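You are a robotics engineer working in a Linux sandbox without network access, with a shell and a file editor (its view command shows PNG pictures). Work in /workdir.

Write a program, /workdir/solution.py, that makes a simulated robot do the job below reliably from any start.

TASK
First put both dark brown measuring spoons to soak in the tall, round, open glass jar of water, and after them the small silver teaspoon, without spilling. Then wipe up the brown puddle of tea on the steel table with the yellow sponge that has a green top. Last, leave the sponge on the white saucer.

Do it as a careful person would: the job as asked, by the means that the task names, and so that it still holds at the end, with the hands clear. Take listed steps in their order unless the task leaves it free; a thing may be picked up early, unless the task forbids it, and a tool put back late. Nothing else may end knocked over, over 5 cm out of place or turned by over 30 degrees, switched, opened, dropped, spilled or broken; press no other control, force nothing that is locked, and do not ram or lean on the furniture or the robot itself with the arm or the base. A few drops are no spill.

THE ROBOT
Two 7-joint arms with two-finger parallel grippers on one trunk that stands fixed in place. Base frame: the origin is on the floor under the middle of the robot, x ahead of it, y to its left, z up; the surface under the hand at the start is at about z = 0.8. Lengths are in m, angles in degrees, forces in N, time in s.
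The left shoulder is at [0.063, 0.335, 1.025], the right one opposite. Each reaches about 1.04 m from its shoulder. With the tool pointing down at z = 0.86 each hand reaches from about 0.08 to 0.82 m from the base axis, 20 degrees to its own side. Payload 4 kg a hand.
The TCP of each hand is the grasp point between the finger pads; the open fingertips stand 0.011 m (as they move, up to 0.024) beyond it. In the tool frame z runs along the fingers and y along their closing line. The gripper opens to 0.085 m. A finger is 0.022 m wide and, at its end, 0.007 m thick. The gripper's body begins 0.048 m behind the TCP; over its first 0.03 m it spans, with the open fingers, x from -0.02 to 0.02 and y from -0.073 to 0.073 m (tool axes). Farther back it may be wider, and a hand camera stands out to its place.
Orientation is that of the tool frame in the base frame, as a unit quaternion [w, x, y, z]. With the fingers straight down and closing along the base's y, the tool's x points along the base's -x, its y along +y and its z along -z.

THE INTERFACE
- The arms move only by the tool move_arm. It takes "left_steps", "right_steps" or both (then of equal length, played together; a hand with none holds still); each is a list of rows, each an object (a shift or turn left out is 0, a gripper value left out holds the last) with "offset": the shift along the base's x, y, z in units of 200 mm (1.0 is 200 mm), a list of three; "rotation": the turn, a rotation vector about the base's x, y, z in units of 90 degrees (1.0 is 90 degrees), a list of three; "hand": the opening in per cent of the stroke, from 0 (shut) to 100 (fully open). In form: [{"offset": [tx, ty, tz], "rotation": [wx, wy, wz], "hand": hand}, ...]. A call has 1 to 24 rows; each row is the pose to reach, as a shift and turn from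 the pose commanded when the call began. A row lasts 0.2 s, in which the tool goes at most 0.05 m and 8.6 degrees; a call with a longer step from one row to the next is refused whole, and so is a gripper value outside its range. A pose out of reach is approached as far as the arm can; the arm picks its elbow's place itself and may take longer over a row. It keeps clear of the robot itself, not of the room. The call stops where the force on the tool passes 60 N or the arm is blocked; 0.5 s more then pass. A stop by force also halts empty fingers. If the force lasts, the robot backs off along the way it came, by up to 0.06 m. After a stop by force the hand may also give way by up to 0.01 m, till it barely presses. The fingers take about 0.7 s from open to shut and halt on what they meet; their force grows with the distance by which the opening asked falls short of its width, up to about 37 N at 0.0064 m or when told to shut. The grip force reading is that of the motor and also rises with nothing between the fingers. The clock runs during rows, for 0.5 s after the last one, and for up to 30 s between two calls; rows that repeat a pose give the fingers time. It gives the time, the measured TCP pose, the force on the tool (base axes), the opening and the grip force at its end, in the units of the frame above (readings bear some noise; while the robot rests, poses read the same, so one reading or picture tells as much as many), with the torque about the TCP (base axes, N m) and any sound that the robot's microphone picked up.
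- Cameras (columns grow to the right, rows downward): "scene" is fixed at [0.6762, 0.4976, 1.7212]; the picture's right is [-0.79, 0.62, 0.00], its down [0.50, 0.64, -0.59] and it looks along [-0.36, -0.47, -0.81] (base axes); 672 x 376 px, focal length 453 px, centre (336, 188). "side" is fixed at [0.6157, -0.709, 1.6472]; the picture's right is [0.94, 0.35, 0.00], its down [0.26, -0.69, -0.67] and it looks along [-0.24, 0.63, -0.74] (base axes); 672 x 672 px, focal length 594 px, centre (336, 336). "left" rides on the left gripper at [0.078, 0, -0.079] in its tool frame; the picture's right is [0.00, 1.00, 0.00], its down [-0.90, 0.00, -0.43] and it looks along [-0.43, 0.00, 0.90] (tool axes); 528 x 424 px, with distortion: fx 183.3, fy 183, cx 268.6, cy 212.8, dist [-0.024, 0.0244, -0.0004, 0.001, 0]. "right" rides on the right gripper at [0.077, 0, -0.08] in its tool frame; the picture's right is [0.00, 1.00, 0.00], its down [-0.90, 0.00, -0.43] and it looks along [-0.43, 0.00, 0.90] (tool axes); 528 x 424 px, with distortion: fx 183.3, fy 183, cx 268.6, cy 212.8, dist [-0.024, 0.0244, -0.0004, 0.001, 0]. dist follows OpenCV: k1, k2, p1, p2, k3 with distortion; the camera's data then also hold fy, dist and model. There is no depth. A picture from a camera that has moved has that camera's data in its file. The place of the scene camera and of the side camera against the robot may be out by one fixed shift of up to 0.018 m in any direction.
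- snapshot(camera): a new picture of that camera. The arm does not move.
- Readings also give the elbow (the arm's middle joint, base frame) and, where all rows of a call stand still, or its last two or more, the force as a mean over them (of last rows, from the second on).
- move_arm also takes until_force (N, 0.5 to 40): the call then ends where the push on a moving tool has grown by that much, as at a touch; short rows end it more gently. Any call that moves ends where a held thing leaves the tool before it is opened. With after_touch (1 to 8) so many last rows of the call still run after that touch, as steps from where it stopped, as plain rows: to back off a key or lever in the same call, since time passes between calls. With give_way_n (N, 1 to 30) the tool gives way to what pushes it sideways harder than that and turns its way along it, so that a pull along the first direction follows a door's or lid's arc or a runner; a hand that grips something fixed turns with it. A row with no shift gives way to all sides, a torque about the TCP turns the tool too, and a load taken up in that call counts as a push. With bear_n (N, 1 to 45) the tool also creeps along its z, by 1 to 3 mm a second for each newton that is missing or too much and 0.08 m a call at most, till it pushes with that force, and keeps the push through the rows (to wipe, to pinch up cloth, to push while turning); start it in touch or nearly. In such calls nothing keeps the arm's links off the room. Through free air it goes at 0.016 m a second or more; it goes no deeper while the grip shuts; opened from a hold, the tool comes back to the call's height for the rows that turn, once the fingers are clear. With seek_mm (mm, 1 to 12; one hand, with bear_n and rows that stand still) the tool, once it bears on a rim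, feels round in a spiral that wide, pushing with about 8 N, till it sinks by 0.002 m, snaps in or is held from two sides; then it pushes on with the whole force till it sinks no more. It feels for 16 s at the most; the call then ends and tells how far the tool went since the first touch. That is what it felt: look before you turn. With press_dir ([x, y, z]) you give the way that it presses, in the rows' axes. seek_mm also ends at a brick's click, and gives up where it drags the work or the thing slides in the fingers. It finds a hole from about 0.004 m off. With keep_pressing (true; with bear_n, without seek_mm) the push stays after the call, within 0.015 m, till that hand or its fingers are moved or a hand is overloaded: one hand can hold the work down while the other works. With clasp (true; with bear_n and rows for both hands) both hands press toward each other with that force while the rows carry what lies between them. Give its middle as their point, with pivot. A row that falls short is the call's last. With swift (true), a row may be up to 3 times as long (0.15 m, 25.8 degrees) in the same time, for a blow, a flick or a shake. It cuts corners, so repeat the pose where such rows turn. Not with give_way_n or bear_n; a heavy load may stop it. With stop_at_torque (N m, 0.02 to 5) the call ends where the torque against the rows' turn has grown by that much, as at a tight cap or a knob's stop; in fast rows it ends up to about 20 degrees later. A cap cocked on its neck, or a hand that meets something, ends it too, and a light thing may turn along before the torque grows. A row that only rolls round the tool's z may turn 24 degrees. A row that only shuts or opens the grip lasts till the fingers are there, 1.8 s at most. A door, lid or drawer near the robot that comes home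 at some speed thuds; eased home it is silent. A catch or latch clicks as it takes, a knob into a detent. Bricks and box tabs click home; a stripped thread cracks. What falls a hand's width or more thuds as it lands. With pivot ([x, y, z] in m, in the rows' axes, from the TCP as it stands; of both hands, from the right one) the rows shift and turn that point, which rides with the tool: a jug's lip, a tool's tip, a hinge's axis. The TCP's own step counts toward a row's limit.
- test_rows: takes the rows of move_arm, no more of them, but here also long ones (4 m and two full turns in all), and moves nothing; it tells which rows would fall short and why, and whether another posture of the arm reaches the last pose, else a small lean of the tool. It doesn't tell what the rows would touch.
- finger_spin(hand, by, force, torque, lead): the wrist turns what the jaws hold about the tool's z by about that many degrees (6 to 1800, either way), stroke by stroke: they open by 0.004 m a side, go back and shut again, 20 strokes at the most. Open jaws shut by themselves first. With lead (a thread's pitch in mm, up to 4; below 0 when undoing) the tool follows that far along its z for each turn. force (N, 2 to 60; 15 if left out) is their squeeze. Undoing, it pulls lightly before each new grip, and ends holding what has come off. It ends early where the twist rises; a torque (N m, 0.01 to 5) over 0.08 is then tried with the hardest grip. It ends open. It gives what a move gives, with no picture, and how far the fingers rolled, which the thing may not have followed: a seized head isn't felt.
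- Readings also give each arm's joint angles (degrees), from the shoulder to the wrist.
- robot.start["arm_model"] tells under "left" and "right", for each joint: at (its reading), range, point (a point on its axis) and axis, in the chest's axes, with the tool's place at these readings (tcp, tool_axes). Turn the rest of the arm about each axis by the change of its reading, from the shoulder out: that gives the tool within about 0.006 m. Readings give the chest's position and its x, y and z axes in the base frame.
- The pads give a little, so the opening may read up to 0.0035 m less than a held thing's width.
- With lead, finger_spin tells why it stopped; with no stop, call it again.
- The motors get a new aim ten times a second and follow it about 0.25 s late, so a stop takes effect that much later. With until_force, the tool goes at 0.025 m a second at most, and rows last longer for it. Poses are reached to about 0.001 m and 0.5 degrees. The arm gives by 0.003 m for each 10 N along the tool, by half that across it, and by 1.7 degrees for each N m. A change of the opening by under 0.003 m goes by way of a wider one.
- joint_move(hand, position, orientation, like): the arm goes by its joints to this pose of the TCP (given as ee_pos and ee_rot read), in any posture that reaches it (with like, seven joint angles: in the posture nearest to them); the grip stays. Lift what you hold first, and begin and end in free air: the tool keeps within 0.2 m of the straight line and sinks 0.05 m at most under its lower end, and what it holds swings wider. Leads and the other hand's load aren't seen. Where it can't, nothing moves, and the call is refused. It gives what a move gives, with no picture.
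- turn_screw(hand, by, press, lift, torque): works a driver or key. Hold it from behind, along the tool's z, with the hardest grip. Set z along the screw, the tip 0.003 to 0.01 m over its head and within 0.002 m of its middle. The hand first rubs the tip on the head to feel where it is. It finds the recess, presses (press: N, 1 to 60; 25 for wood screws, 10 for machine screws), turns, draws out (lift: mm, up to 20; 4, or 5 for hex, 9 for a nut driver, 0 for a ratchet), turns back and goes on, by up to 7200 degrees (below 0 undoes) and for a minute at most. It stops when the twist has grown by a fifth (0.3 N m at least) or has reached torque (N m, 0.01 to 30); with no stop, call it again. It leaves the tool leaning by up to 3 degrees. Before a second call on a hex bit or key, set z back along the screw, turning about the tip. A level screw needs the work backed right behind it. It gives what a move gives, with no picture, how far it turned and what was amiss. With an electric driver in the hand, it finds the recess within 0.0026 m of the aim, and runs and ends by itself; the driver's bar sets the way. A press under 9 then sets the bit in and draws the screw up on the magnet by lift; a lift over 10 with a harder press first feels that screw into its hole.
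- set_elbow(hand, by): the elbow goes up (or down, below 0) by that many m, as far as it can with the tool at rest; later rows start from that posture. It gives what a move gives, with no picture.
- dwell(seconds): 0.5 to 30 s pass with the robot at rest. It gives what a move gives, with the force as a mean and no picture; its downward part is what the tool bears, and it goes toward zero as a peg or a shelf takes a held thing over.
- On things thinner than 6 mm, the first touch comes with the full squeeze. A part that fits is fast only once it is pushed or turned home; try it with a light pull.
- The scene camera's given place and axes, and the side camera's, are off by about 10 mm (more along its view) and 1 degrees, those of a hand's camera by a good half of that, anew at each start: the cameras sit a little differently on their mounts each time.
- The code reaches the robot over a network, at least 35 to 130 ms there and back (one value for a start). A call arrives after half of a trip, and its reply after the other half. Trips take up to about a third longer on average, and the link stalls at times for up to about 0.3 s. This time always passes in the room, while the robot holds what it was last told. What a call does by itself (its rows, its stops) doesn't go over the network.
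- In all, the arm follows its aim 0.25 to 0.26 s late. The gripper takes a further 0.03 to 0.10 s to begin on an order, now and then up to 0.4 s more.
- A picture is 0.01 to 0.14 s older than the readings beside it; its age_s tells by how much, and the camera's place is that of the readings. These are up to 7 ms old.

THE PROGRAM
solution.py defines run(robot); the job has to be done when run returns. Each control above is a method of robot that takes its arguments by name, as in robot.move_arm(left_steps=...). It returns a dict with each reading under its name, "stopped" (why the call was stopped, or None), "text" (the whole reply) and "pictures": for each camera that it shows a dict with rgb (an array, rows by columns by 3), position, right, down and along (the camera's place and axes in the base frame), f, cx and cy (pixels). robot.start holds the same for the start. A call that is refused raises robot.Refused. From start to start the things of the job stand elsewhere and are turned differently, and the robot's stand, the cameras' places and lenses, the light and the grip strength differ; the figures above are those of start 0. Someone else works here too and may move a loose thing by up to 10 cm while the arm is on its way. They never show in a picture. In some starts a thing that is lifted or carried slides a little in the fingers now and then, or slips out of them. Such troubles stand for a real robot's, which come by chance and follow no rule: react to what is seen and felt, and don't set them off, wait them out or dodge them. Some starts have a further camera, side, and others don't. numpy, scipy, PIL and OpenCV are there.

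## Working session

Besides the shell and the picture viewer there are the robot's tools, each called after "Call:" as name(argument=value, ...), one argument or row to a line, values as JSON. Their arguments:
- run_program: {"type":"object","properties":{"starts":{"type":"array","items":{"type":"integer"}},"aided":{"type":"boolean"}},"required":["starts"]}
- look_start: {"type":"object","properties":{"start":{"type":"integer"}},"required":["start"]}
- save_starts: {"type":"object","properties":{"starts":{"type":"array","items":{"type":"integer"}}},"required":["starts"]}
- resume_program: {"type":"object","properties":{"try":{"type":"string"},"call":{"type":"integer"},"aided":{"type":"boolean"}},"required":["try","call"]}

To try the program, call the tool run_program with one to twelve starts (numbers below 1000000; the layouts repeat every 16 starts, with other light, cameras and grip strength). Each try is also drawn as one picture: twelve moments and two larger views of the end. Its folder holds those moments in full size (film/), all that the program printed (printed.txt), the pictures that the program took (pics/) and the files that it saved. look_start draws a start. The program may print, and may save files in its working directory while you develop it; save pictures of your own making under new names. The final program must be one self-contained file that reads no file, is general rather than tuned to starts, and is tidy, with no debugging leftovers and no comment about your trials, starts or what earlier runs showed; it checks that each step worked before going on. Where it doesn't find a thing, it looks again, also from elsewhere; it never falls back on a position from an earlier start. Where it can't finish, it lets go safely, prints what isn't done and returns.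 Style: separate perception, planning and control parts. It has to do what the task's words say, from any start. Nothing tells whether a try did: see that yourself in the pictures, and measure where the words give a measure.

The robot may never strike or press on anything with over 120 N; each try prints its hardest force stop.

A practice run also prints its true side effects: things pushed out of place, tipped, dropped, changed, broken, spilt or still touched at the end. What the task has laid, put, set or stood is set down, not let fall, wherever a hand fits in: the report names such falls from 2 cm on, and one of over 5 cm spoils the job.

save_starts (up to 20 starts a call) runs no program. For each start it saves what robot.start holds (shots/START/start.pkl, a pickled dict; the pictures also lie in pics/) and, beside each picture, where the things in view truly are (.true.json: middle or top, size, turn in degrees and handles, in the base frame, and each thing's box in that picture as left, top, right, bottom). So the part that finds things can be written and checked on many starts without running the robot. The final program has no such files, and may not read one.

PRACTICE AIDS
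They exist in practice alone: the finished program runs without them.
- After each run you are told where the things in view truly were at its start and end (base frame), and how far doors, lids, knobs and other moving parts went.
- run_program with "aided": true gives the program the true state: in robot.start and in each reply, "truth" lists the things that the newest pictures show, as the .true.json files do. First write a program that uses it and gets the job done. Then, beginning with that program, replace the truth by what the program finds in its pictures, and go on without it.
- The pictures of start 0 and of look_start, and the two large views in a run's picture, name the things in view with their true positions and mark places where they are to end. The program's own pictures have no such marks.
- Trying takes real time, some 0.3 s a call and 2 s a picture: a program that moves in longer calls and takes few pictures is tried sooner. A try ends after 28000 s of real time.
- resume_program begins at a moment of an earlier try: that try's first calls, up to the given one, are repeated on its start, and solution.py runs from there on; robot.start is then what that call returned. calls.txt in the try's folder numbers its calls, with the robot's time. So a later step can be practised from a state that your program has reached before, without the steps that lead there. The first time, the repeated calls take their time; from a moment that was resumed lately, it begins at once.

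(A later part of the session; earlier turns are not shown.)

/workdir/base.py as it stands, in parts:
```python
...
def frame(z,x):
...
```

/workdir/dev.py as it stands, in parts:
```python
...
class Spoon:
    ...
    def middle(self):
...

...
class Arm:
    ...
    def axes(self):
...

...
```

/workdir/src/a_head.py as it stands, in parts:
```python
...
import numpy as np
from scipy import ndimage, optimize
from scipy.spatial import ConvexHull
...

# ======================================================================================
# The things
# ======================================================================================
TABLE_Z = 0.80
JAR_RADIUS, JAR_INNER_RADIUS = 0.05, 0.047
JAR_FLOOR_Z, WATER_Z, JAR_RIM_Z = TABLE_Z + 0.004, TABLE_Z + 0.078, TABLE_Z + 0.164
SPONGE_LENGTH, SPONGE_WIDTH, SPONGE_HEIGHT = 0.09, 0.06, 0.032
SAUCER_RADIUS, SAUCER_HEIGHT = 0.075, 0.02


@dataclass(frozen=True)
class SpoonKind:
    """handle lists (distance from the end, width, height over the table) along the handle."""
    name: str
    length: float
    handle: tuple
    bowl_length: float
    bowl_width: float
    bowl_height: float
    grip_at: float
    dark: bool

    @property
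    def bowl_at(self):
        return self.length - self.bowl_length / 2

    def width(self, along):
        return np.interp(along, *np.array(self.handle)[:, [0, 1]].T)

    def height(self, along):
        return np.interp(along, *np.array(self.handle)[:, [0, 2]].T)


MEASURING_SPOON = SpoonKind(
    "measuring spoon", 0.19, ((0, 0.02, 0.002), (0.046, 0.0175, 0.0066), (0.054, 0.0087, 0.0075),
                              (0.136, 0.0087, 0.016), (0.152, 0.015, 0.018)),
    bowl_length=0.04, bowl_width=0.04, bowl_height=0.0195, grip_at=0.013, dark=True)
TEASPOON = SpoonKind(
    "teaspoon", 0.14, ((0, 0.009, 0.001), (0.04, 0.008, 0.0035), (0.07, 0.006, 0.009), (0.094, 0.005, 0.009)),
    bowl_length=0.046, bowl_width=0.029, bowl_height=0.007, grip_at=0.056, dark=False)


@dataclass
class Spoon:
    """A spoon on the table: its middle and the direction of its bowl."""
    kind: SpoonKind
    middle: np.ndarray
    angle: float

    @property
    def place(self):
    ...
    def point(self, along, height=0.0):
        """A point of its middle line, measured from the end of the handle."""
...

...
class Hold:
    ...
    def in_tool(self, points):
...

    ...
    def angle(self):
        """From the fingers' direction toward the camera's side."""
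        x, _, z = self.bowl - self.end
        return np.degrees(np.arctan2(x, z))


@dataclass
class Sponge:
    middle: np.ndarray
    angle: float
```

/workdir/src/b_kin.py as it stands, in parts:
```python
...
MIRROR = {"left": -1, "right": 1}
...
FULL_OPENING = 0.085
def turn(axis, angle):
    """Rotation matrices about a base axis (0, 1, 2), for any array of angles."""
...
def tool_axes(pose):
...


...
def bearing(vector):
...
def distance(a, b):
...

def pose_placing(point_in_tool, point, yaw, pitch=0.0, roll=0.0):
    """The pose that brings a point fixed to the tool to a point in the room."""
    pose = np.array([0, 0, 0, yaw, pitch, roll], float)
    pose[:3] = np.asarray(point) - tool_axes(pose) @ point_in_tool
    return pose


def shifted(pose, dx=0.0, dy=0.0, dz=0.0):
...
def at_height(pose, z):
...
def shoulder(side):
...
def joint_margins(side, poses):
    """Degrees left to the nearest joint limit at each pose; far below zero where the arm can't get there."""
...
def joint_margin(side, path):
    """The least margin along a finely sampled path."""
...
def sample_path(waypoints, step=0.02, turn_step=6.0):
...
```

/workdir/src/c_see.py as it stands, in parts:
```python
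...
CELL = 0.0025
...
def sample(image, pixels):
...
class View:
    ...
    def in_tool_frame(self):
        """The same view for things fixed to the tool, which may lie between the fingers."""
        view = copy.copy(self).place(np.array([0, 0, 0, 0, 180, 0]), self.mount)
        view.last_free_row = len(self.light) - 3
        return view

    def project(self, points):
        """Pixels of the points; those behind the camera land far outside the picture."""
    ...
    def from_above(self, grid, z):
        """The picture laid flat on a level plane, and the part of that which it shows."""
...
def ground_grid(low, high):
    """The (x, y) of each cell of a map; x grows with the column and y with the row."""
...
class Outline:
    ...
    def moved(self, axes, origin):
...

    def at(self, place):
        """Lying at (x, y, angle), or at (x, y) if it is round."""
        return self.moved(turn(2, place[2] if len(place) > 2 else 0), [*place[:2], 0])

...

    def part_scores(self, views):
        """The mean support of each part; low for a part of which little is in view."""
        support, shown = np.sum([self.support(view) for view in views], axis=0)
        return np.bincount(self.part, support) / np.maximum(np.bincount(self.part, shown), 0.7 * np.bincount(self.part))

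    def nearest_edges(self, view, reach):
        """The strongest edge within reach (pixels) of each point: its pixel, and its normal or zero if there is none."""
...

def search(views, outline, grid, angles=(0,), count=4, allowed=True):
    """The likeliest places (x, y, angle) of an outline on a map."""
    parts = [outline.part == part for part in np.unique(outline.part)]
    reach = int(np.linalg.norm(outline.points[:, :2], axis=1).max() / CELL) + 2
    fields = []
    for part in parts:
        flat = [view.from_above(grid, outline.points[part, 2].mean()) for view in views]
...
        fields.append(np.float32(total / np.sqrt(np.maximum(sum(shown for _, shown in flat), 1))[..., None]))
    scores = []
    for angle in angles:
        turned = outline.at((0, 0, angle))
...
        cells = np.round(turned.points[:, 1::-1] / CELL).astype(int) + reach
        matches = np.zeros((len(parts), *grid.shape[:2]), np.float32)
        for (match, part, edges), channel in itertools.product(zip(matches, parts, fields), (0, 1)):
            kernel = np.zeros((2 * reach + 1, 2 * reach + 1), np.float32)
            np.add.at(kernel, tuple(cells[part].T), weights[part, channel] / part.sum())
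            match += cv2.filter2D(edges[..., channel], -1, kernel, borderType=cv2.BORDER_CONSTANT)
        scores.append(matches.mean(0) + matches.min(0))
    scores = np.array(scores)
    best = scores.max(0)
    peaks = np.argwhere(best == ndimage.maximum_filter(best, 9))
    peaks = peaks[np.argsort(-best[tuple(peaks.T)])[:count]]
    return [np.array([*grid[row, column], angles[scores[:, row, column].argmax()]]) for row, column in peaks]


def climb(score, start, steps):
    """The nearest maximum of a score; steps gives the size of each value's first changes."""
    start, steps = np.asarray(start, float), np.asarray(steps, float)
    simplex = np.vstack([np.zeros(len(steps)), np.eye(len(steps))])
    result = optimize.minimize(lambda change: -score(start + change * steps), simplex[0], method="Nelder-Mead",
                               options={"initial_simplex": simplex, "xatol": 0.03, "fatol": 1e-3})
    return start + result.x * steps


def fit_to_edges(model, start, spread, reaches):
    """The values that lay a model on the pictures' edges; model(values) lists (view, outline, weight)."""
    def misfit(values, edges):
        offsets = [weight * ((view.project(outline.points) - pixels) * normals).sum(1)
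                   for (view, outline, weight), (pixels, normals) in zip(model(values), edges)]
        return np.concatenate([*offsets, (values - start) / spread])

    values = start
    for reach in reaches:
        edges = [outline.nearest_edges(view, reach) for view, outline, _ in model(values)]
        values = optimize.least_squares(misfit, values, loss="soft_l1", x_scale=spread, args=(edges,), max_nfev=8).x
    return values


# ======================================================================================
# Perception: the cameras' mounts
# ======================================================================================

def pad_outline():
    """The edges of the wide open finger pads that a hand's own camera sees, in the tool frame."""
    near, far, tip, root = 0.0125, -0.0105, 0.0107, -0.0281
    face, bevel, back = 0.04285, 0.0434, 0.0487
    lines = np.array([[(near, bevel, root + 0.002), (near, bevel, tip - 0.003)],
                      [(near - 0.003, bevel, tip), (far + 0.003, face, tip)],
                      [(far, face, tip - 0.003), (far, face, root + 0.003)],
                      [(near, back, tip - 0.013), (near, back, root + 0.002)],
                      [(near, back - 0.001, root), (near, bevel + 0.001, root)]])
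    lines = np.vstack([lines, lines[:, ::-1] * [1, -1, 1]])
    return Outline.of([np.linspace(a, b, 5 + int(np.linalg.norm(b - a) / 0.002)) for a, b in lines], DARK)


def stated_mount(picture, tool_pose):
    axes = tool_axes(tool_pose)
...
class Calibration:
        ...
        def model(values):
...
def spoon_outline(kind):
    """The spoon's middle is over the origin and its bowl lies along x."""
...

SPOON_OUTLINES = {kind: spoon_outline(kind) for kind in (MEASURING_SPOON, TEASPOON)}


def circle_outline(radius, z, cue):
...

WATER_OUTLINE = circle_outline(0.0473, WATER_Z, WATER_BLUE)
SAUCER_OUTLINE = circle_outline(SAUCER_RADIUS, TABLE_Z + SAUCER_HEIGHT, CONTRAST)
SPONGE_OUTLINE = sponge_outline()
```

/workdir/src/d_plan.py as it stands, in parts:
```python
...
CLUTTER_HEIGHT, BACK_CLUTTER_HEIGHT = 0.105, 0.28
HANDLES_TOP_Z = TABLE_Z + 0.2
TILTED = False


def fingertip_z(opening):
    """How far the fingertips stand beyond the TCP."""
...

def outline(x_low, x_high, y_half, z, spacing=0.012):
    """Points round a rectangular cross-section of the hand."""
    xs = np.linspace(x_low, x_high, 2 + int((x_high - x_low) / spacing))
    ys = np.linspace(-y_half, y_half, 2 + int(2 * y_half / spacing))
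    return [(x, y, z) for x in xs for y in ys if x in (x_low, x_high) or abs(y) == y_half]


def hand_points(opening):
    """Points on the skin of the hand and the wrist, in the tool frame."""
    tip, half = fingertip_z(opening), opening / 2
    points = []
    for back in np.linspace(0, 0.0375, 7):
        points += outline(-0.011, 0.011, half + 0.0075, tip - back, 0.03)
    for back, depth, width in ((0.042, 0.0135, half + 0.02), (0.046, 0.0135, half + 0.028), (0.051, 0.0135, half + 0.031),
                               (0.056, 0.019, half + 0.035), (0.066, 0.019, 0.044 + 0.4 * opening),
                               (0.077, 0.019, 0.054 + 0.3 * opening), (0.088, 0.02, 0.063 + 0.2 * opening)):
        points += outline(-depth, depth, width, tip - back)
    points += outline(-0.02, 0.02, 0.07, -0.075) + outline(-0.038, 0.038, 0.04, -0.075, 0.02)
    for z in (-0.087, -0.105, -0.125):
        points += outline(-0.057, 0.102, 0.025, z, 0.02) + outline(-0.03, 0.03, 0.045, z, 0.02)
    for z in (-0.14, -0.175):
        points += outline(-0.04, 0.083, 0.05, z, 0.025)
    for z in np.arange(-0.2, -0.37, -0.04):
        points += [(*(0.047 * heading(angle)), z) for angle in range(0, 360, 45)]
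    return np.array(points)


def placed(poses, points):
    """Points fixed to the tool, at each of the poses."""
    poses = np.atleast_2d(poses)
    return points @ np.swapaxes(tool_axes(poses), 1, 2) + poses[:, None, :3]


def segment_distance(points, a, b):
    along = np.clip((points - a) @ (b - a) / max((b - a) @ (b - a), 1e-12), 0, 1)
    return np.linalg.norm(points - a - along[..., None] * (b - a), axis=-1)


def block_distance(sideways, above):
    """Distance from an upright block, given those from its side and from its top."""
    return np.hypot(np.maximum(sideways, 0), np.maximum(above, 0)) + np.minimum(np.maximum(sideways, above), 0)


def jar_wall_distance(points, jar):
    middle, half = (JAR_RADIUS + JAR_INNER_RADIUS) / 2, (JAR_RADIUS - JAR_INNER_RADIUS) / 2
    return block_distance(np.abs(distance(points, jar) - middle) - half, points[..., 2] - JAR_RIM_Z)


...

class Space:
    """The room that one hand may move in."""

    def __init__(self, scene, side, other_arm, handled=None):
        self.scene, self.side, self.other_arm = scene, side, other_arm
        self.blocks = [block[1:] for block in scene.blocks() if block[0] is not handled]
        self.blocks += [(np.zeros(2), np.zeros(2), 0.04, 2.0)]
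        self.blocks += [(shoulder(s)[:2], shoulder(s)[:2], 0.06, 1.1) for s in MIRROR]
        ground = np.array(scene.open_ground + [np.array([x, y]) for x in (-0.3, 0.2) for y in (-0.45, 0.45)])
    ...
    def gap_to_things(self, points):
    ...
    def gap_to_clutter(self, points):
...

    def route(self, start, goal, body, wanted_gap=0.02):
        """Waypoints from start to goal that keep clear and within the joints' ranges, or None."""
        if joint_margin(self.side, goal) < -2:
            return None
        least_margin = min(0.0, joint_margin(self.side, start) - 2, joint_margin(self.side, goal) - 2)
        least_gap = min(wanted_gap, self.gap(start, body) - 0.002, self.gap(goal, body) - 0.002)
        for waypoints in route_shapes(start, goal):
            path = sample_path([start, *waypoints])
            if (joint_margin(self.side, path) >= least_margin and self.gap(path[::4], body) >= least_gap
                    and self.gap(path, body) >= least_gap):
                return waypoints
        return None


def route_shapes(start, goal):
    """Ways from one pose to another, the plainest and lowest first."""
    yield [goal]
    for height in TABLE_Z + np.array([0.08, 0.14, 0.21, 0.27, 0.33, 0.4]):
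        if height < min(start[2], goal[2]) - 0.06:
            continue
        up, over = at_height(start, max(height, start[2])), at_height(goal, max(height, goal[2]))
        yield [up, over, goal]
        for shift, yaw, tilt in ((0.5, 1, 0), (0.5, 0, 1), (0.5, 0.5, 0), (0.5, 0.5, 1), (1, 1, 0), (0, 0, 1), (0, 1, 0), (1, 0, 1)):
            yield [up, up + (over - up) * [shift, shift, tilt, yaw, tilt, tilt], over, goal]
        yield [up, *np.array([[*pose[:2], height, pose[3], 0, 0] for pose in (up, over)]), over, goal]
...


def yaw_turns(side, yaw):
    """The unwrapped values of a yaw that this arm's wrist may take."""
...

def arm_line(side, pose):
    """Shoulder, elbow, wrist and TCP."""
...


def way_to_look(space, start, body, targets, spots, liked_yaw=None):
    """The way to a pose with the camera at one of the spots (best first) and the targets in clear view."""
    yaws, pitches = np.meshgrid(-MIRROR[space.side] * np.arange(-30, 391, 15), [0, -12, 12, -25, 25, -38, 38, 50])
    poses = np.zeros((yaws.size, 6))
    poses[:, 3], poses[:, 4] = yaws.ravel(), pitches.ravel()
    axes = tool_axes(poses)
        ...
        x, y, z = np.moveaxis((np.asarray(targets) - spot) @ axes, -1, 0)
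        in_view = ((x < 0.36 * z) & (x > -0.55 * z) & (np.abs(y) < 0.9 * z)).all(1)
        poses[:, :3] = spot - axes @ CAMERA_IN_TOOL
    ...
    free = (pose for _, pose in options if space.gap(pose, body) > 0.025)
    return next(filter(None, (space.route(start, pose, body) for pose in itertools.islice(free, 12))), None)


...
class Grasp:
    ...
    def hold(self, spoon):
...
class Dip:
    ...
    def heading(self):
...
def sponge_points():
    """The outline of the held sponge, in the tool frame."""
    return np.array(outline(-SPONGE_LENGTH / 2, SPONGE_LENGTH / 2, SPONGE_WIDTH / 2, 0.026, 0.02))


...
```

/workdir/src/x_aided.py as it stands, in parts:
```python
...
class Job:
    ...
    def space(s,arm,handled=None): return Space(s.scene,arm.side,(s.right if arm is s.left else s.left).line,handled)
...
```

```bash
cd /workdir && python - <<'E'
s=open('src/a_head.py').read()
s=s.replace("from scipy import ndimage, optimize","from scipy import fft, ndimage, optimize")
s=s.replace('''    """handle lists (distance from the end, width, height over the table) along the handle."""''','''    """The shape of a lying spoon; handle lists (distance from the end, width, height) along the handle."""''')
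s=s.replace("    bowl_height: float\n","    bowl_height: float\n    bowl_depth: float\n")
s=s.replace("bowl_height=0.0195, grip_at","bowl_height=0.0195, bowl_depth=0.0195, grip_at").replace("bowl_height=0.007, grip_at","bowl_height=0.007, bowl_depth=0.006, grip_at")
s=s.replace('''dark=False)

''','''dark=False)
FACE_DOWN_SPOON = replace(MEASURING_SPOON, handle=tuple((*row[:2], 0.002) for row in MEASURING_SPOON.handle),
                          bowl_height=0.003, bowl_depth=-0.0195)
WAYS_TO_LIE = {MEASURING_SPOON: (MEASURING_SPOON, FACE_DOWN_SPOON), TEASPOON: (TEASPOON,)}

''',1)
s=s.replace('''        return np.degrees(np.arctan2(x, z))
''','''        return np.degrees(np.arctan2(x, z))

    def points(self):
        """Points on the spoon's skin, in the tool frame."""
        kind, lying = self.kind, Spoon(self.kind, np.zeros(2), 0)
        handle = [lying.point(along, kind.height(along)) + [0, side * kind.width(along) / 2, 0]
                  for along in np.arange(0, kind.length - kind.bowl_length, 0.014) for side in (-1, 1)]
        bowl = [lying.bowl + [size * x * kind.bowl_length / 2, size * y * kind.bowl_width / 2, -depth * kind.bowl_depth]
                for size, depth, step in ((1, 0, 30), (0.75, 0.66, 60), (0, 1, 360))
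                for x, y in heading(np.arange(0, 360, step))]
        return self.in_tool(np.array(handle + bowl))
''')
s=s.replace('''@dataclass
class Sponge:
    middle: np.ndarray
    angle: float
''','''@dataclass
class Sponge:
    middle: np.ndarray
    angle: float


@dataclass
class Scene:
    """What has been found on the table. standing holds (bowl, end) of the spoons in the jar, from the jar's axis."""
    jar: np.ndarray = None
    spoons: list = field(default_factory=list)
    standing: list = field(default_factory=list)
    sponge: Sponge = None
    saucer: np.ndarray = None
    puddle: np.ndarray = None
    open_ground: list = field(default_factory=list)

    def lying(self, kind):
        return [spoon for spoon in self.spoons if spoon.kind.name == kind.name]

    def forget(self, spoons):
        self.spoons = [spoon for spoon in self.spoons if not any(spoon is other for other in spoons)]

    def blocks(self):
        """Each thing with its outline as a rounded segment, and the height of its top."""
        if self.jar is not None:
            radius, top = (JAR_RADIUS + 0.008, HANDLES_TOP_Z) if self.standing else (JAR_RADIUS, JAR_RIM_Z)
            yield self.jar, self.jar, self.jar, radius, top
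        if self.saucer is not None:
            yield self.saucer, self.saucer, self.saucer, SAUCER_RADIUS, TABLE_Z + SAUCER_HEIGHT
        if self.sponge is not None:
            half = 0.025 * heading(self.sponge.angle)
            yield self.sponge, self.sponge.middle - half, self.sponge.middle + half, 0.035, TABLE_Z + SPONGE_HEIGHT
        for spoon in self.spoons:
            top = TABLE_Z + abs(spoon.kind.bowl_depth) + 0.005
            yield spoon, spoon.end[:2], spoon.bowl[:2], spoon.kind.width(0) / 2, top
            yield spoon, spoon.bowl[:2], spoon.bowl[:2], spoon.kind.bowl_width / 2, top

    def note_open_ground(self):
        """The table between the things of the job is free; beyond them anything may stand."""
        ring = heading(np.arange(0, 360, 30))
        for _, a, b, radius, _ in self.blocks():
            self.open_ground += [*(a + (radius + 0.03) * ring), *(b + (radius + 0.03) * ring)]
        if self.puddle is not None:
            self.open_ground += list(self.puddle.mean(0) + 0.1 * ring)
''')
s=s.replace("SPONGE_LENGTH, SPONGE_WIDTH","HANDLES_TOP_Z = TABLE_Z + 0.2\nSPONGE_LENGTH, SPONGE_WIDTH",1)
open('src/a_head.py','w').write(s)

s=open('src/b_kin.py').read()
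s=s.replace('''def pose_placing(''','''def segment_distance(points, a, b):
    along = np.clip((points - a) @ (b - a) / max((b - a) @ (b - a), 1e-12), 0, 1)
    return np.linalg.norm(points - a - along[..., None] * (b - a), axis=-1)


def placed(poses, points):
    """Points fixed to the tool, at each of the poses."""
    poses = np.atleast_2d(poses)
    return points @ np.swapaxes(tool_axes(poses), 1, 2) + poses[:, None, :3]


def pose_placing(''',1)
open('src/b_kin.py','w').write(s)

s=open('src/c_see.py').read()
s=s.replace('''        view = copy.copy(self).place(np.array([0, 0, 0, 0, 180, 0]), self.mount)
        view.last_free_row = len(self.light) - 3
        return view
''','''        return self.down_to(1.1).place(np.array([0, 0, 0, 0, 180, 0]), self.mount)

    def down_to(self, slope):
        """The same view, used only as far as this below the picture's centre (in focal lengths)."""
        view = copy.copy(self)
        view.last_free_row = self.centre[1] + slope * self.focal[1]
        return view
''')
s=s.replace('''@dataclass
class Outline:''','''def grid_round(middle, reach):
    return ground_grid(middle[:2] - reach, middle[:2] + reach)


@dataclass
class Outline:''')
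s=s.replace('''    def at(self, place):''','''    def only(self, chosen):
        return Outline(self.points[chosen], self.tangents[chosen], self.part[chosen], self.cue)

    def at(self, place):''')
s=s.replace('''    def part_scores(self, views):''','''    def visible_score(self, view, least_share):
        """The mean support of what is in view, for an outline of which a part is hidden."""
        support, shown = self.support(view)
        return support.sum() / max(shown.sum(), least_share * len(shown))

    def part_scores(self, views):''')
a=s.index('def search('); b=s.index('def climb(')
s=s[:a]+'''def search(views, outline, grid, angles, count, allowed=True):
    """The likeliest places (x, y, angle) of an outline on a map."""
    parts = [outline.part == part for part in np.unique(outline.part)]
    reach = int(np.linalg.norm(outline.points[:, :2], axis=1).max() / CELL) + 2
    shape = [fft.next_fast_len(size + reach, real=True) for size in grid.shape[:2]]
    spectra = []
    for part in parts:
        flat = [view.from_above(grid, outline.points[part, 2].mean()) for view in views]
        total = sum(outline.cue.edges(light)[1] * (shown & allowed)[..., None] for light, shown in flat)
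        total = total / np.sqrt(np.maximum(sum(shown for _, shown in flat), 1))[..., None]
        spectra.append(fft.rfft2(np.moveaxis(np.float32(total), 2, 0), shape))
    best, best_angle = np.full(grid.shape[:2], -np.inf), np.zeros(grid.shape[:2])
    for angle in angles:
        turned = outline.at((0, 0, angle))
        weights = outline.cue.weights(turned.tangents[:, 1::-1] * [1, -1])
        columns, rows = -np.round(turned.points[:, :2] / CELL).astype(int).T
        kernels = np.zeros((len(parts), 2, *shape), np.float32)
        for kernel, part in zip(kernels, parts):
            np.add.at(kernel, (slice(None), rows[part], columns[part]), weights[part].T / part.sum())
        matches = fft.irfft2((fft.rfft2(kernels) * spectra).sum(1), shape)[:, :grid.shape[0], :grid.shape[1]]
        score = matches.mean(0) + matches.min(0)
        best_angle[score > best] = angle
        best = np.maximum(best, score)
    peaks = np.argwhere(best == ndimage.maximum_filter(best, 9))
    peaks = peaks[np.argsort(-best[tuple(peaks.T)])[:count]]
    return [np.array([*grid[row, column], best_angle[row, column]]) for row, column in peaks]


'''+s[b:]
a=s.index('def fit_to_edges('); b=s.index('# ======================================================================================\n# Perception: the cameras')
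s=s[:a]+'''def fit_to_edges(model, start, spread, reaches):
    """The values that lay a model on the pictures' edges; model(values) lists (view, outline, weight)."""
    def misfit(change, values, edges):
        values = values + change * spread
        offsets = [weight * ((view.project(outline.points) - pixels) * normals).sum(1)
                   for (view, outline, weight), (pixels, normals) in zip(model(values), edges)]
        return np.concatenate([*offsets, (values - start) / spread])

    values = start
    for reach in reaches:
        edges = [outline.nearest_edges(view, reach) for view, outline, _ in model(values)]
        fit = optimize.least_squares(misfit, np.zeros(len(start)), loss="soft_l1", args=(values, edges), max_nfev=8)
        values = values + fit.x * spread
    return values


def refine(views, outline, place):
    return climb(lambda place: outline.at(place).score(views), place, [0.002, 0.002, 2])


def locate(views, outline, grid, least, angles=(0,), count=1, allowed=True):
    """(quality, place) of up to count places where each part of the outline scores well enough, best first."""
    places = [refine(views, outline, place) for place in search(views, outline, grid, angles, count + 2, allowed)]
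    found = []
    for quality, place in sorted(((outline.at(place).part_scores(views).min(), place) for place in places),
                                 key=lambda entry: -entry[0]):
        if quality >= least and all(distance(place, other) > 0.015 for _, other in found):
            found.append((quality, place))
    return found[:count]


'''+s[b:]
s=s.replace("SPOON_OUTLINES = {kind: spoon_outline(kind) for kind in (MEASURING_SPOON, TEASPOON)}\n\n","")
s=s.replace("WATER_OUTLINE = ","SPOON_OUTLINES = {kind: spoon_outline(kind) for kind in (MEASURING_SPOON, FACE_DOWN_SPOON, TEASPOON)}\nWATER_OUTLINE = ")
s+='''TABLE_GRID = ground_grid((0.15, -0.68), (0.95, 0.68))
ALL_ANGLES = np.arange(0, 360, 5)


def find_landmarks(views):
    """The plainest things on the table, as (outline, place); they show up even through roughly known cameras."""
    wanted = ((SPOON_OUTLINES[MEASURING_SPOON], ALL_ANGLES, 2), (SAUCER_OUTLINE, (0,), 1))
    return [(outline, place) for outline, angles, count in wanted
            for _, place in locate(views, outline, TABLE_GRID, 0.4, angles, count)]


def find_jar(views, grid, least=0.45):
    """The glass hardly shows, but the water's surface does."""
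    return next((place[:2] for _, place in locate(views, WATER_OUTLINE, grid, least)), None)


def find_saucer(views, grid):
    return next((place[:2] for _, place in locate(views, SAUCER_OUTLINE, grid, 0.6)), None)


def find_sponge(views, grid):
    found = locate(views, SPONGE_OUTLINE, grid, 0.45, np.arange(0, 180, 9))
    return next((Sponge(place[:2], place[2]) for _, place in found), None)


def find_spoons(views, kind, grid, count, scene):
    """Up to count spoons of a kind that lie on the table, the surest first."""
    allowed = np.ones(grid.shape[:2], bool)
    for thing, a, b, radius, _ in scene.blocks():
        if not (isinstance(thing, Spoon) and thing.kind.name == kind.name) and thing is not scene.saucer:
            allowed &= segment_distance(grid, a, b) > radius + 0.004
    found = []
    for way in WAYS_TO_LIE[kind]:
        if sum(quality > 0.8 for quality, _ in found) < count:
            places = locate(views, SPOON_OUTLINES[way], grid, 0.55 if kind.dark else 0.42, ALL_ANGLES, count, allowed)
            found += [(quality, Spoon(way, place[:2], place[2])) for quality, place in places]
    spoons = []
    for _, spoon in sorted(found, key=lambda entry: -entry[0]):
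        if all(distance(spoon.middle, other.middle) > 0.015 for other in spoons):
            spoons.append(spoon)
    return spoons[:count]


def spoon_between_fingers(view, spoon):
    """The spoon as it lies between the open fingers, or None if it is no longer there."""
    view, outline = view.down_to(0.28), SPOON_OUTLINES[spoon.kind]
    starts = [spoon.place + [*(along * heading(spoon.angle) + aside * heading(spoon.angle + 90)), 0]
              for along in np.arange(-0.006, 0.007, 0.002) for aside in np.arange(-0.005, 0.0051, 0.001)]
    place = refine([view], outline, max(starts, key=lambda place: outline.at(place).score([view])))
    return Spoon(spoon.kind, place[:2], place[2]) if outline.at(place).visible_score(view, 0.4) > 0.45 else None


def find_hold(view, hold):
    """The spoon as it now sits in the fingers, where it may have slid and pivoted; None if it isn't seen."""
    view, whole = view.in_tool_frame(), SPOON_OUTLINES[hold.kind]
    beyond_fingers = whole.only(whole.points[:, 0] + hold.kind.length / 2 > hold.kind.grip_at + 0.014)

    def outline(slip):
        slipped = hold.slipped(*slip)
        return beyond_fingers.moved(slipped.axes, slipped.origin)

    def match(slip):
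        return outline(slip).visible_score(view, 0.4) - abs(slip[0]) / 400 - abs(slip[1]) * 4

    trials = itertools.product(np.arange(-40, 31, 2.0), np.arange(-0.018, 0.013, 0.002), [0], [-1, 0, 1], [0])
    slip = fit_to_edges(lambda slip: [(view, outline(slip), 2.0)], np.array(max(trials, key=match)),
                        np.array([10, 0.005, 0.0005, 1, 0.0005]), (4, 3, 2))
    return hold.slipped(*slip) if outline(slip).visible_score(view, 0.4) > 0.4 else None


def standing_out(view, kind):
    """For each pixel, from 0 to 1, how much darker (or, for silver, brighter) it is than its surroundings."""
    grey = view.picture["rgb"].mean(2).astype(np.uint8)
    rise = view.light.mean(2) - np.log(cv2.medianBlur(grey, 61) + 12.0)
    return np.clip(-rise / 0.2 if kind.dark else rise / 0.1, 0, 1).astype(np.float32)


def possible_stands(kind):
    """All ways (bowl, end) in which a spoon may stand in the jar, from the jar's axis."""
    def disc(radius, step):
        points = np.array(list(itertools.product(np.arange(-radius, radius + 1e-6, step), repeat=2)))
        return points[np.linalg.norm(points, axis=1) <= radius]

    floor = JAR_FLOOR_Z + kind.bowl_length / 2
    bowls = np.array([[*spot, z] for spot in disc(0.033, 0.004) for z in (floor, floor + 0.016, floor + 0.032)])
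    ends = disc(0.064, 0.004)
    bowls, ends = np.repeat(bowls, len(ends), 0), np.tile(ends, (len(bowls), 1))
    rise = np.sqrt(np.maximum(kind.bowl_at**2 - distance(bowls, ends) ** 2, 0))
    return np.stack([bowls, np.column_stack([ends, bowls[:, 2] + rise])], 1)


def find_standing(views, jar, kind, most):
    """The spoons of a kind that stand in the jar, from views of its inside: lines that stand out in all of them."""
    low, step = np.array([-0.07, -0.07, TABLE_Z]), np.array([0.002, 0.002, 0.004])
    voxels = np.moveaxis(np.indices((71, 71, 58)), 0, -1) * step + low + [*jar, 0]
    stands = possible_stands(kind)
    images, pixels = [standing_out(view, kind) for view in views], [view.project(voxels) for view in views]
    found = []
    while len(found) < most:
        filled = np.min([sample(image, at)[..., 0] for image, at in zip(images, pixels)], 0)
        wide = ndimage.uniform_filter(filled, (11, 11, 5))

        def along(values, share):
            points = stands[:, 0] + share * (stands[:, 1] - stands[:, 0])
            return values[tuple(np.round((points - low) / step).astype(int).T)]

        scores = (sum(along(filled, share) for share in np.linspace(0.1, 0.97, 16)) + 4 * along(wide, 0)) / 20
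        if scores.max() < 0.5:
            break
        found.append(stands[scores.argmax()])
        for view, image in zip(views, images):
            centres, radii = standing_spheres(found[-1:])
            centres = centres + [*jar, 0]
            sizes = (radii + 0.002) * view.focal[0] / ((centres - view.position) @ view.axes[:, 2])
            for centre, size in zip(view.project(centres), sizes):
                cv2.circle(image, np.round(centre).astype(int).tolist(), round(size), 0.2, -1)
    return found


def standing_spheres(standing):
    """Centres and radii of balls that together make up the measuring spoons in the jar."""
    kind = MEASURING_SPOON
    along = np.append(np.arange(0, kind.handle[-1][0], 0.006), kind.bowl_at)
    radii = np.append(kind.width(along[:-1]) / 2, kind.bowl_width / 2)
    centres = [end + np.outer(along / kind.bowl_at, bowl - end) for bowl, end in standing]
    return np.reshape(centres, (-1, 3)), np.tile(radii, len(standing))


def tea_patches(views, grid, least_tint):
    """The patches of the table that are tinted like tea, each as its cells' (x, y), the largest first."""
    tints = []
    for view in views:
        light, shown = view.from_above(grid, TABLE_Z)
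        if shown.any():
            tint = -np.diff(cv2.GaussianBlur(light, (0, 0), 0.8), axis=2)
            tints.append(np.ma.masked_where(np.dstack([~shown] * 2), tint - np.median(tint[shown], 0)))
    red, yellow = np.moveaxis(np.ma.median(np.ma.stack(tints), 0).filled(0), 2, 0)
    labels, count = ndimage.label((yellow > least_tint) & (red > 0) & (red < yellow))
    return sorted((grid[labels == label] for label in range(1, count + 1)), key=len, reverse=True)


def find_puddle(views, sponge):
    patches = [patch for patch in tea_patches(views, TABLE_GRID, 0.11)
               if len(patch) * CELL**2 > 0.001 and (sponge is None or distance(patch.mean(0), sponge.middle) > 0.065)]
    return next(iter(patches), None)


def find_tea_left(views, puddle):
    """The cells in and round the puddle's place that still show tea."""
    patches = tea_patches(views, grid_round(puddle.mean(0), 0.15), 0.07)
    return np.vstack([np.zeros((0, 2))] + [patch for patch in patches if len(patch) >= 3
                                           and distance(patch.mean(0), puddle).min() < 0.04])
'''
open('src/c_see.py','w').write(s)

s=open('src/d_plan.py').read()
s=s.replace("HANDLES_TOP_Z = TABLE_Z + 0.2\nTILTED = False\n","HIGH_CRUISE, LOW_CRUISE = TABLE_Z + 0.23, TABLE_Z + 0.08\n")
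a=s.index('def placed('); b=s.index('def block_distance'); s=s[:a]+s[b:]
a=s.index('def jar_wall_distance'); b=s.index('class Space:'); s=s[:a]+s[b:]
s=s.replace("def outline(","def cross_section(").replace("+= outline(","+= cross_section(").replace("+ outline(","+ cross_section(").replace("np.array(outline(","np.array(cross_section(")
s=s.replace("def route(self, start, goal, body, wanted_gap=0.02):","def route(self, start, goal, body, cruise):").replace("min(wanted_gap, self.gap","min(0.025, self.gap").replace("in route_shapes(start, goal):","in route_shapes(start, goal, cruise):")
a=s.index('def route_shapes'); b=s.index('        up, over = at_height(start, max(height')
s=s[:a]+'''def route_shapes(start, goal, cruise):
    """Ways from one pose to another: the plainest first, and those at the cruising height or over it."""
    if distance(start, goal) < 0.15 or min(start[2], goal[2]) >= cruise:
        yield [goal]
    heights = TABLE_Z + np.array([0.08, 0.14, 0.23, 0.28, 0.33, 0.4])
    for height in sorted(heights, key=lambda height: abs(height - cruise) + (height < cruise)):
        if height < min(start[2], goal[2]) - 0.06:
            continue
'''+s[b:]
s=s.replace("def way_to_look(space, start, body, targets, spots, liked_yaw=None):","def way_to_look(space, start, body, cruise, targets, spots, liked_yaw=None, lowest=-0.55):")
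s=s.replace('''    """The way to a pose with the camera at one of the spots (best first) and the targets in clear view."""''','''    """The way to a pose with the camera at one of the spots (best first) and the targets in clear view.

    lowest tells how far toward the fingers the view is free, as a slope against the tool's z.
    """''').replace("(x > -0.55 * z)","(x > lowest * z)").replace("space.route(start, pose, body) for","space.route(start, pose, body, cruise) for")
a=s.index('def arm_line('); b=s.index('def way_to_look'); s=s[:a]+s[b:]
s=s[:s.index('@dataclass\nclass Hold:')]+'''def spots_over(middle, heights, direction, shifts=(0, 0.03, -0.03, 0.07, -0.07)):
    return [np.array([*(middle[:2] + shift * heading(direction)), TABLE_Z + height])
            for height in heights for shift in shifts]


def spots_beside_jar(jar, side):
    """Places from which a camera sees the water while the other hand is over the jar."""
    toward_arm = bearing(shoulder(side)[:2] - jar)
    return [np.array([*(jar + reach * heading(toward_arm + aside)), z])
            for reach, z in ((0.2, 1.2), (0.26, 1.22), (0.33, 1.25)) for aside in (40, 15, 65, -10)]


@dataclass
class Grasp:
    """The pose at which the fingers shut, and their opening on the way down."""
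    pose: np.ndarray
    opening: float

    def above(self, height):
        return shifted(self.pose, dz=height)


def rate_grasp(space, grasp):
    """Higher is better; None if the hand can't get down there."""
    descent = np.array([grasp.above(height) for height in (0.06, 0.03, 0.0)])
    margin = joint_margin(space.side, descent)
    if margin < -2:
        return None
    points = placed(descent, hand_points(grasp.opening))
    to_things, to_clutter = space.gap_to_things(points), space.gap_to_clutter(points)
    if to_things < 0.003:
        return None
    return min(margin, 10) / 10 + min(to_things, 0.02) / 0.01 + min(to_clutter, 0) / 0.015


def best_grasp(space, options):
    """The best of (grasp, penalty) pairs, or None."""
    rated = [(rating - penalty, grasp) for grasp, penalty in options if (rating := rate_grasp(space, grasp)) is not None]
    return max(rated, key=lambda entry: entry[0])[1] if rated else None


def spoon_grasp(space, spoon):
    """Fingers on both edges of the handle, their tips on the table; best with the bowl under the camera."""
    along = spoon.kind.grip_at
    opening = spoon.kind.width(along) + 0.017
    options = []
    for yaw, roll in itertools.product(yaw_turns(space.side, spoon.angle + 180), (0, -8, 8, -16, 16)):
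        tips = spoon.point(along, abs(np.sin(np.radians(roll))) * (opening / 2 + 0.0075))
        options.append((Grasp(pose_placing([0, 0, fingertip_z(opening)], tips, yaw, 0, roll), opening), abs(roll) / 4))
    return best_grasp(space, options)


@dataclass
class Dip:
    """A spoon is lowered straight down to the release pose, where its bowl is over spot (from the jar's axis)."""
    release: np.ndarray
    spot: np.ndarray
    bowl_z: float

    def with_bowl_at(self, z):
        return shifted(self.release, dz=z - self.bowl_z)

    @property
    def over(self):
        return self.with_bowl_at(HANDLES_TOP_Z + 0.035)


def release_opening(hold):
    return hold.kind.width(hold.kind.grip_at) + 0.01


def dip_options(hold, hand):
    """Release poses at yaw 0 for a jar at the origin, as low as the hand fits, each with a rating."""
    steps = np.arange(-0.03, 0.031, 0.005)
    floor = JAR_FLOOR_Z + hold.kind.bowl_length / 2 - 0.002
    poses = np.array([pose_placing(hold.bowl, [x, y, floor], 0, hold.angle - lean, roll)
                      for x, y, lean, roll in itertools.product(steps, steps, (8, 14, 20), (-8, 0, 8))
                      if np.hypot(x, y) <= 0.03])
    points = placed(poses, hand)
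    from_rim = np.maximum(np.abs(distance(points, (0, 0)) - (JAR_RADIUS + JAR_INNER_RADIUS) / 2) - 0.0015, 0)
    needed = JAR_RIM_Z + np.sqrt(np.maximum(0.006**2 - from_rim**2, 0)) - points[..., 2]
    lifts = np.where(from_rim < 0.006, needed, 0).max(1).clip(0)
    poses[:, 2] += lifts
    spoon = placed(poses, hold.points())
    from_wall = JAR_INNER_RADIUS - np.where(spoon[..., 2] < JAR_RIM_Z + 0.005, distance(spoon, (0, 0)), 0).max(1)
    lean = hold.angle - poses[:, 4]
    ratings = 700 * np.minimum(from_wall, 0.007) - 200 * lifts + lean / 8 - np.abs(poses[:, 5]) / 16
    fit = (from_wall > 0.003) & (lifts + floor < JAR_RIM_Z - 0.015)
    return poses[fit], ratings[fit]


def gap_on_the_way_down(points, centres, radii):
    """For each set of points, the least gap to the balls while it comes straight down to where it is."""
    above = np.maximum(points[:, :, None, 2] - centres[:, 2], 0)
    return (np.hypot(distance(points[:, :, None], centres), above) - radii).min((1, 2), initial=1.0)


def plan_dip(space, hold, liked_yaw=None, blocked=()):
    """The dip that keeps best clear of the jar, of the spoons in it and of the spots found blocked; or None."""
    jar, body = space.scene.jar, hand_points(release_opening(hold))
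    poses, ratings = dip_options(hold, body)
    if not len(poses):
        return None
    spoon, hand = placed(poses, hold.points()), placed(poses, body[body[:, 2] > -0.09])
    bowls = placed(poses, hold.bowl[None])[:, 0]
    sunk = spoon - np.outer(np.maximum(bowls[:, 2] - JAR_FLOOR_Z - 0.04, 0), [0, 0, 1])[:, None]
    centres, radii = standing_spheres(space.scene.standing)
    high = centres[:, 2] > JAR_RIM_Z - 0.03
    if liked_yaw is None:
        liked_yaw, pull = bearing(jar - shoulder(space.side)[:2]) % 360 + 140, 1 / 60
    else:
        pull = 1 / 12
    rated = []
    for yaw in np.arange(-80, 441, 10):
        about = turn(2, yaw)
        turned = np.column_stack([poses[:, :3] @ about.T + [*jar, 0], poses[:, 3] + yaw, poses[:, 4:]])
        raised = turned + np.outer(HANDLES_TOP_Z + 0.035 - bowls[:, 2], np.eye(6)[2])
        margins = np.minimum(joint_margins(space.side, turned), joint_margins(space.side, raised))
        if margins.max() < 1:
            continue
        others, spots = centres @ about, (bowls @ about.T)[:, :2]
        total = (ratings + np.minimum(margins, 15) / 4 - pull * abs(yaw - liked_yaw)
                 + 800 * np.minimum(gap_on_the_way_down(spoon, others, radii), 0.005)
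                 + 400 * np.minimum(gap_on_the_way_down(sunk, others, radii), 0.005)
                 + 1500 * np.minimum(gap_on_the_way_down(hand, others[high], radii[high]), 0.006)
                 - sum(600 * np.maximum(0.025 - distance(spots, spot), 0) for spot in blocked))
        best = np.argmax(np.where(margins >= 1, total, -np.inf))
        dip = Dip(turned[best], spots[best], bowls[best, 2])
        points = placed(dip.release, body)
        if joint_margin(space.side, sample_path([dip.over, dip.release])) > 0 and space.gap_to_things(points) > 0.01:
            rated.append((total[best] + 500 * min(space.gap_to_clutter(points) - 0.01, 0), dip))
    return max(rated, key=lambda entry: entry[0])[1] if rated else None


def sponge_pose(middle, yaw, pitch, bottom_z=TABLE_Z):
    """The fingertips end a little above the sponge's underside."""
    return pose_placing(np.array([0, 0, 0.021]), [*middle, bottom_z + 0.007], yaw, pitch)


def sponge_grasp(space, sponge, bottom_z):
    return best_grasp(space, [(Grasp(sponge_pose(sponge.middle, yaw, pitch, bottom_z), FULL_OPENING), abs(pitch) / 6)
                              for flip in (0, 180) for yaw in yaw_turns(space.side, sponge.angle + flip)
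                              for pitch in (0, -12, 12)])


def sponge_points():
    """The outline of the held sponge, in the tool frame."""
    return np.array(cross_section(-SPONGE_LENGTH / 2, SPONGE_LENGTH / 2, SPONGE_WIDTH / 2, 0.026, 0.02))


def wiping_strokes(space, tea, start_yaw, pitch):
    """Corners of a path that takes the sponge, broadside on, over all of the tea; None if there is no room."""
    body = np.vstack([hand_points(SPONGE_WIDTH), sponge_points()])
    rated = []
    for yaw, overshoot in itertools.product(-MIRROR[space.side] * np.arange(-30, 391, 15), (0.02, 0.005, -0.012)):
        along, across = tea @ heading(yaw), tea @ heading(yaw + 90)
        low, high = along.min() + 0.03, along.max() - 0.03
        lanes = np.linspace(low, high, 2 + int((high - low) / 0.055)) if high > low else [(low + high) / 2]
        reach = max(np.ptp(across) / 2 + overshoot, 0.012)
        ends = (across.min() + across.max()) / 2 + np.array([-reach, reach])
        corners = np.array([sponge_pose(lane * heading(yaw) + end * heading(yaw + 90), yaw, pitch)
                            for i, lane in enumerate(lanes) for end in ends[::(-1) ** i]])
        path = sample_path([shifted(corners[0], dz=0.05), *corners])
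        margin = joint_margin(space.side, path)
        if margin > 0:
            points = placed(path, body)
            gap = min(space.gap_to_things(points), 0.025 + 0.3 * space.gap_to_clutter(points))
            rating = 400 * min(gap, 0.025) + min(margin, 15) / 5 - abs(yaw - start_yaw) / 120 + 60 * overshoot
            rated.append((rating, gap, corners))
    _, gap, corners = max(rated, key=lambda entry: entry[0], default=(0, -1, None))
    return corners if gap > 0.002 else None


def saucer_grasp(space, start_yaw, pitch):
    """The pose at which the held sponge lies in the middle of the saucer."""
    return best_grasp(space, [(Grasp(sponge_pose(space.scene.saucer, yaw, pitch, SAUCER_BED_Z), FULL_OPENING),
                               abs(yaw - start_yaw) / 180) for yaw in -MIRROR[space.side] * np.arange(-30, 391, 15)])
'''
s=s.replace("liked_yaw, pull = bearing(jar - shoulder(space.side)[:2]) % 360 + 140, 1 / 60","liked_yaw, pull = 270, 1 / 60")
open('src/d_plan.py','w').write(s)
s=open('src/a_head.py').read()
s=s.replace("SAUCER_RADIUS, SAUCER_HEIGHT = 0.075, 0.02","SAUCER_RADIUS, SAUCER_HEIGHT, SAUCER_BED_Z = 0.075, 0.02, TABLE_Z + 0.007")
open('src/a_head.py','w').write(s)
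E
grep -n "dip\|grasp" runs/008_start0/dbg.txt | cut -c1-330 | head -8; cat lay.py | head -30; cat fake.py
```

```text
7:grasp Grasp(pose=array([  0.291 ,   0.199 ,   0.8223, 180.    ,   0.    ,   0.    ]), opening=0.038)
17:dip Dip(near=array([  0.6417,   0.244 ,   1.1972, 305.    ,  87.0265,  -3.    ]), over=array([  0.6876,   0.1785,   1.1972, 305.    ,  87.0265,  -3.    ]), inside=array([  0.6876,   0.1785,   1.0712, 305.    ,  87.0265,  -3.    ]), release=array([  0.6839,   0.1634,   0.9887, 305.    ,  87.0265,  -3.    ]))
27:dip hit False [-0.0011 -0.      0.0008 -0.0465 -0.2429  0.227 ]
40:grasp Grasp(pose=array([  0.288 ,   0.128 ,   0.8223, 180.    ,   0.    ,   0.    ]), opening=0.038)
50:dip Dip(near=array([  0.6306,   0.2347,   1.1972, 315.    ,  87.0265,   3.    ]), over=array([  0.6872,   0.1782,   1.1972, 315.    ,  87.0265,   3.    ]), inside=array([  0.6872,   0.1782,   1.0712, 315.    ,  87.0265,   3.    ]), release=array([  0.7027,   0.1792,   0.9887, 315.    ,  87.0265,   3.    ]))
59:dip hit True [-0.016   0.0003  0.0945  0.0667 -0.0435  0.052 ]
72:grasp Grasp(pose=array([  0.3079,   0.2693,   0.8235, 242.    ,   0.    ,   0.    ]), opening=0.025)
83:dip Dip(near=array([  0.6339,   0.2544,   1.1196, 305.    ,  74.6242,   0.    ]), over=array([  0.6798,   0.1888,   1.1196, 305.    ,  74.6242,   0.    ]), inside=array([  0.6798,   0.1888,   1.0286, 305.    ,  74.6242,   0.    ]), release=array([  0.675 ,   0.1957,   0.9786, 305.    ,  74.6242,   0.    ]))
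import json,pickle,numpy as np
def layout(s,M):
    T={}
    for c in('scene','side','left','right'):
        for t in json.load(open(f'shots/{s}/pics/000_{c}.true.json'))['things']: T[(t['name'],tuple(t['centre']))]=t
    return from_truth(T.values(),M)
def from_truth(T,M):
    sc=M.Scene()
    for t in T:
        c=np.array(t['centre'][:2])
        if t['name']=='measuring spoon': sc.spoons.append(M.Spoon(M.MEASURING_SPOON,c-0.094*M.heading(t['yaw']),t['yaw']))
        if t['name']=='teaspoon': sc.spoons.append(M.Spoon(M.TEASPOON,c-0.07*M.heading(t['yaw']),t['yaw']))
        if 'jar' in t['name']: sc.jar=c
        if t['name']=='saucer': sc.saucer=c
        if t['name']=='sponge':
            k=np.array(t['corners'])[:,:2]; e=max([k[1]-k[0],k[2]-k[1]],key=np.linalg.norm); sc.sponge=M.Sponge(c,float(M.bearing(e)))
    return sc
"""kinematic stand-in for the robot, to catch plain errors before a real run"""
import sys,pickle,json,numpy as np,importlib
from scipy.spatial.transform import Rotation as Rot
import solution as M
class Fake:
    class Refused(Exception): pass
    def __init__(s,n):
        s.start=pickle.load(open(f'shots/{n}/start.pkl','rb')); T={}
        for c in('scene','side','left','right'):
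            for t in json.load(open(f'shots/{n}/pics/000_{c}.true.json'))['things']: T[(t['name'],tuple(t['centre']))]=t
        s.T=list(T.values()); s.start['truth']=s.T; s.s=dict(s.start); s.s['stopped']=None
    def snapshot(s,camera): return dict(pictures={camera:s.start['pictures'][camera]},truth=s.T)
    def move_arm(s,left_steps=None,right_steps=None,**k):
        h='left' if left_steps else 'right'; rows=left_steps or right_steps; assert len(rows)<=24
        q=s.s[h+'_ee_rot']; R0=Rot.from_quat([*q[1:],q[0]]); p0=np.array(s.s[h+'_ee_pos']); pp,Rp=p0,R0; s.s=dict(s.s)
        for r in rows:
            p=p0+0.2*np.array(r.get('offset',[0,0,0])); R=Rot.from_rotvec(np.array(r.get('rotation',[0,0,0]))*np.pi/2)*R0
            assert np.linalg.norm(p-pp)<=0.05 and np.degrees((R*Rp.inv()).magnitude())<=8.6,(np.linalg.norm(p-pp),np.degrees((R*Rp.inv()).magnitude())); pp,Rp=p,R
            if 'hand' in r: s.s[h+'_opening']=max(r['hand']*0.00085,0.01)
        q=R.as_quat(); s.s[h+'_ee_pos']=np.round(p,4).tolist(); s.s[h+'_ee_rot']=[q[3],*q[:3]]
        yaw,roll,pitch=(R*Rot.from_euler('y',180,degrees=True)).as_euler('ZXY',degrees=True); po=np.array([*p,yaw,-pitch,roll])
        s.s[h+'_joint angles']=M.joint_angles(h,po)[0].tolist(); s.s[h+'_elbow']=M.arm_line(h,po)[1].tolist(); s.s['time']+=0.2*len(rows)+0.5
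        if 'until_force' not in k or True: s.s['stopped']=None
        return s.s
for n in sys.argv[1:]:
    M.D('=====',n); f=Fake(int(n)); M.run(f); print(n,f.s['time'])
```

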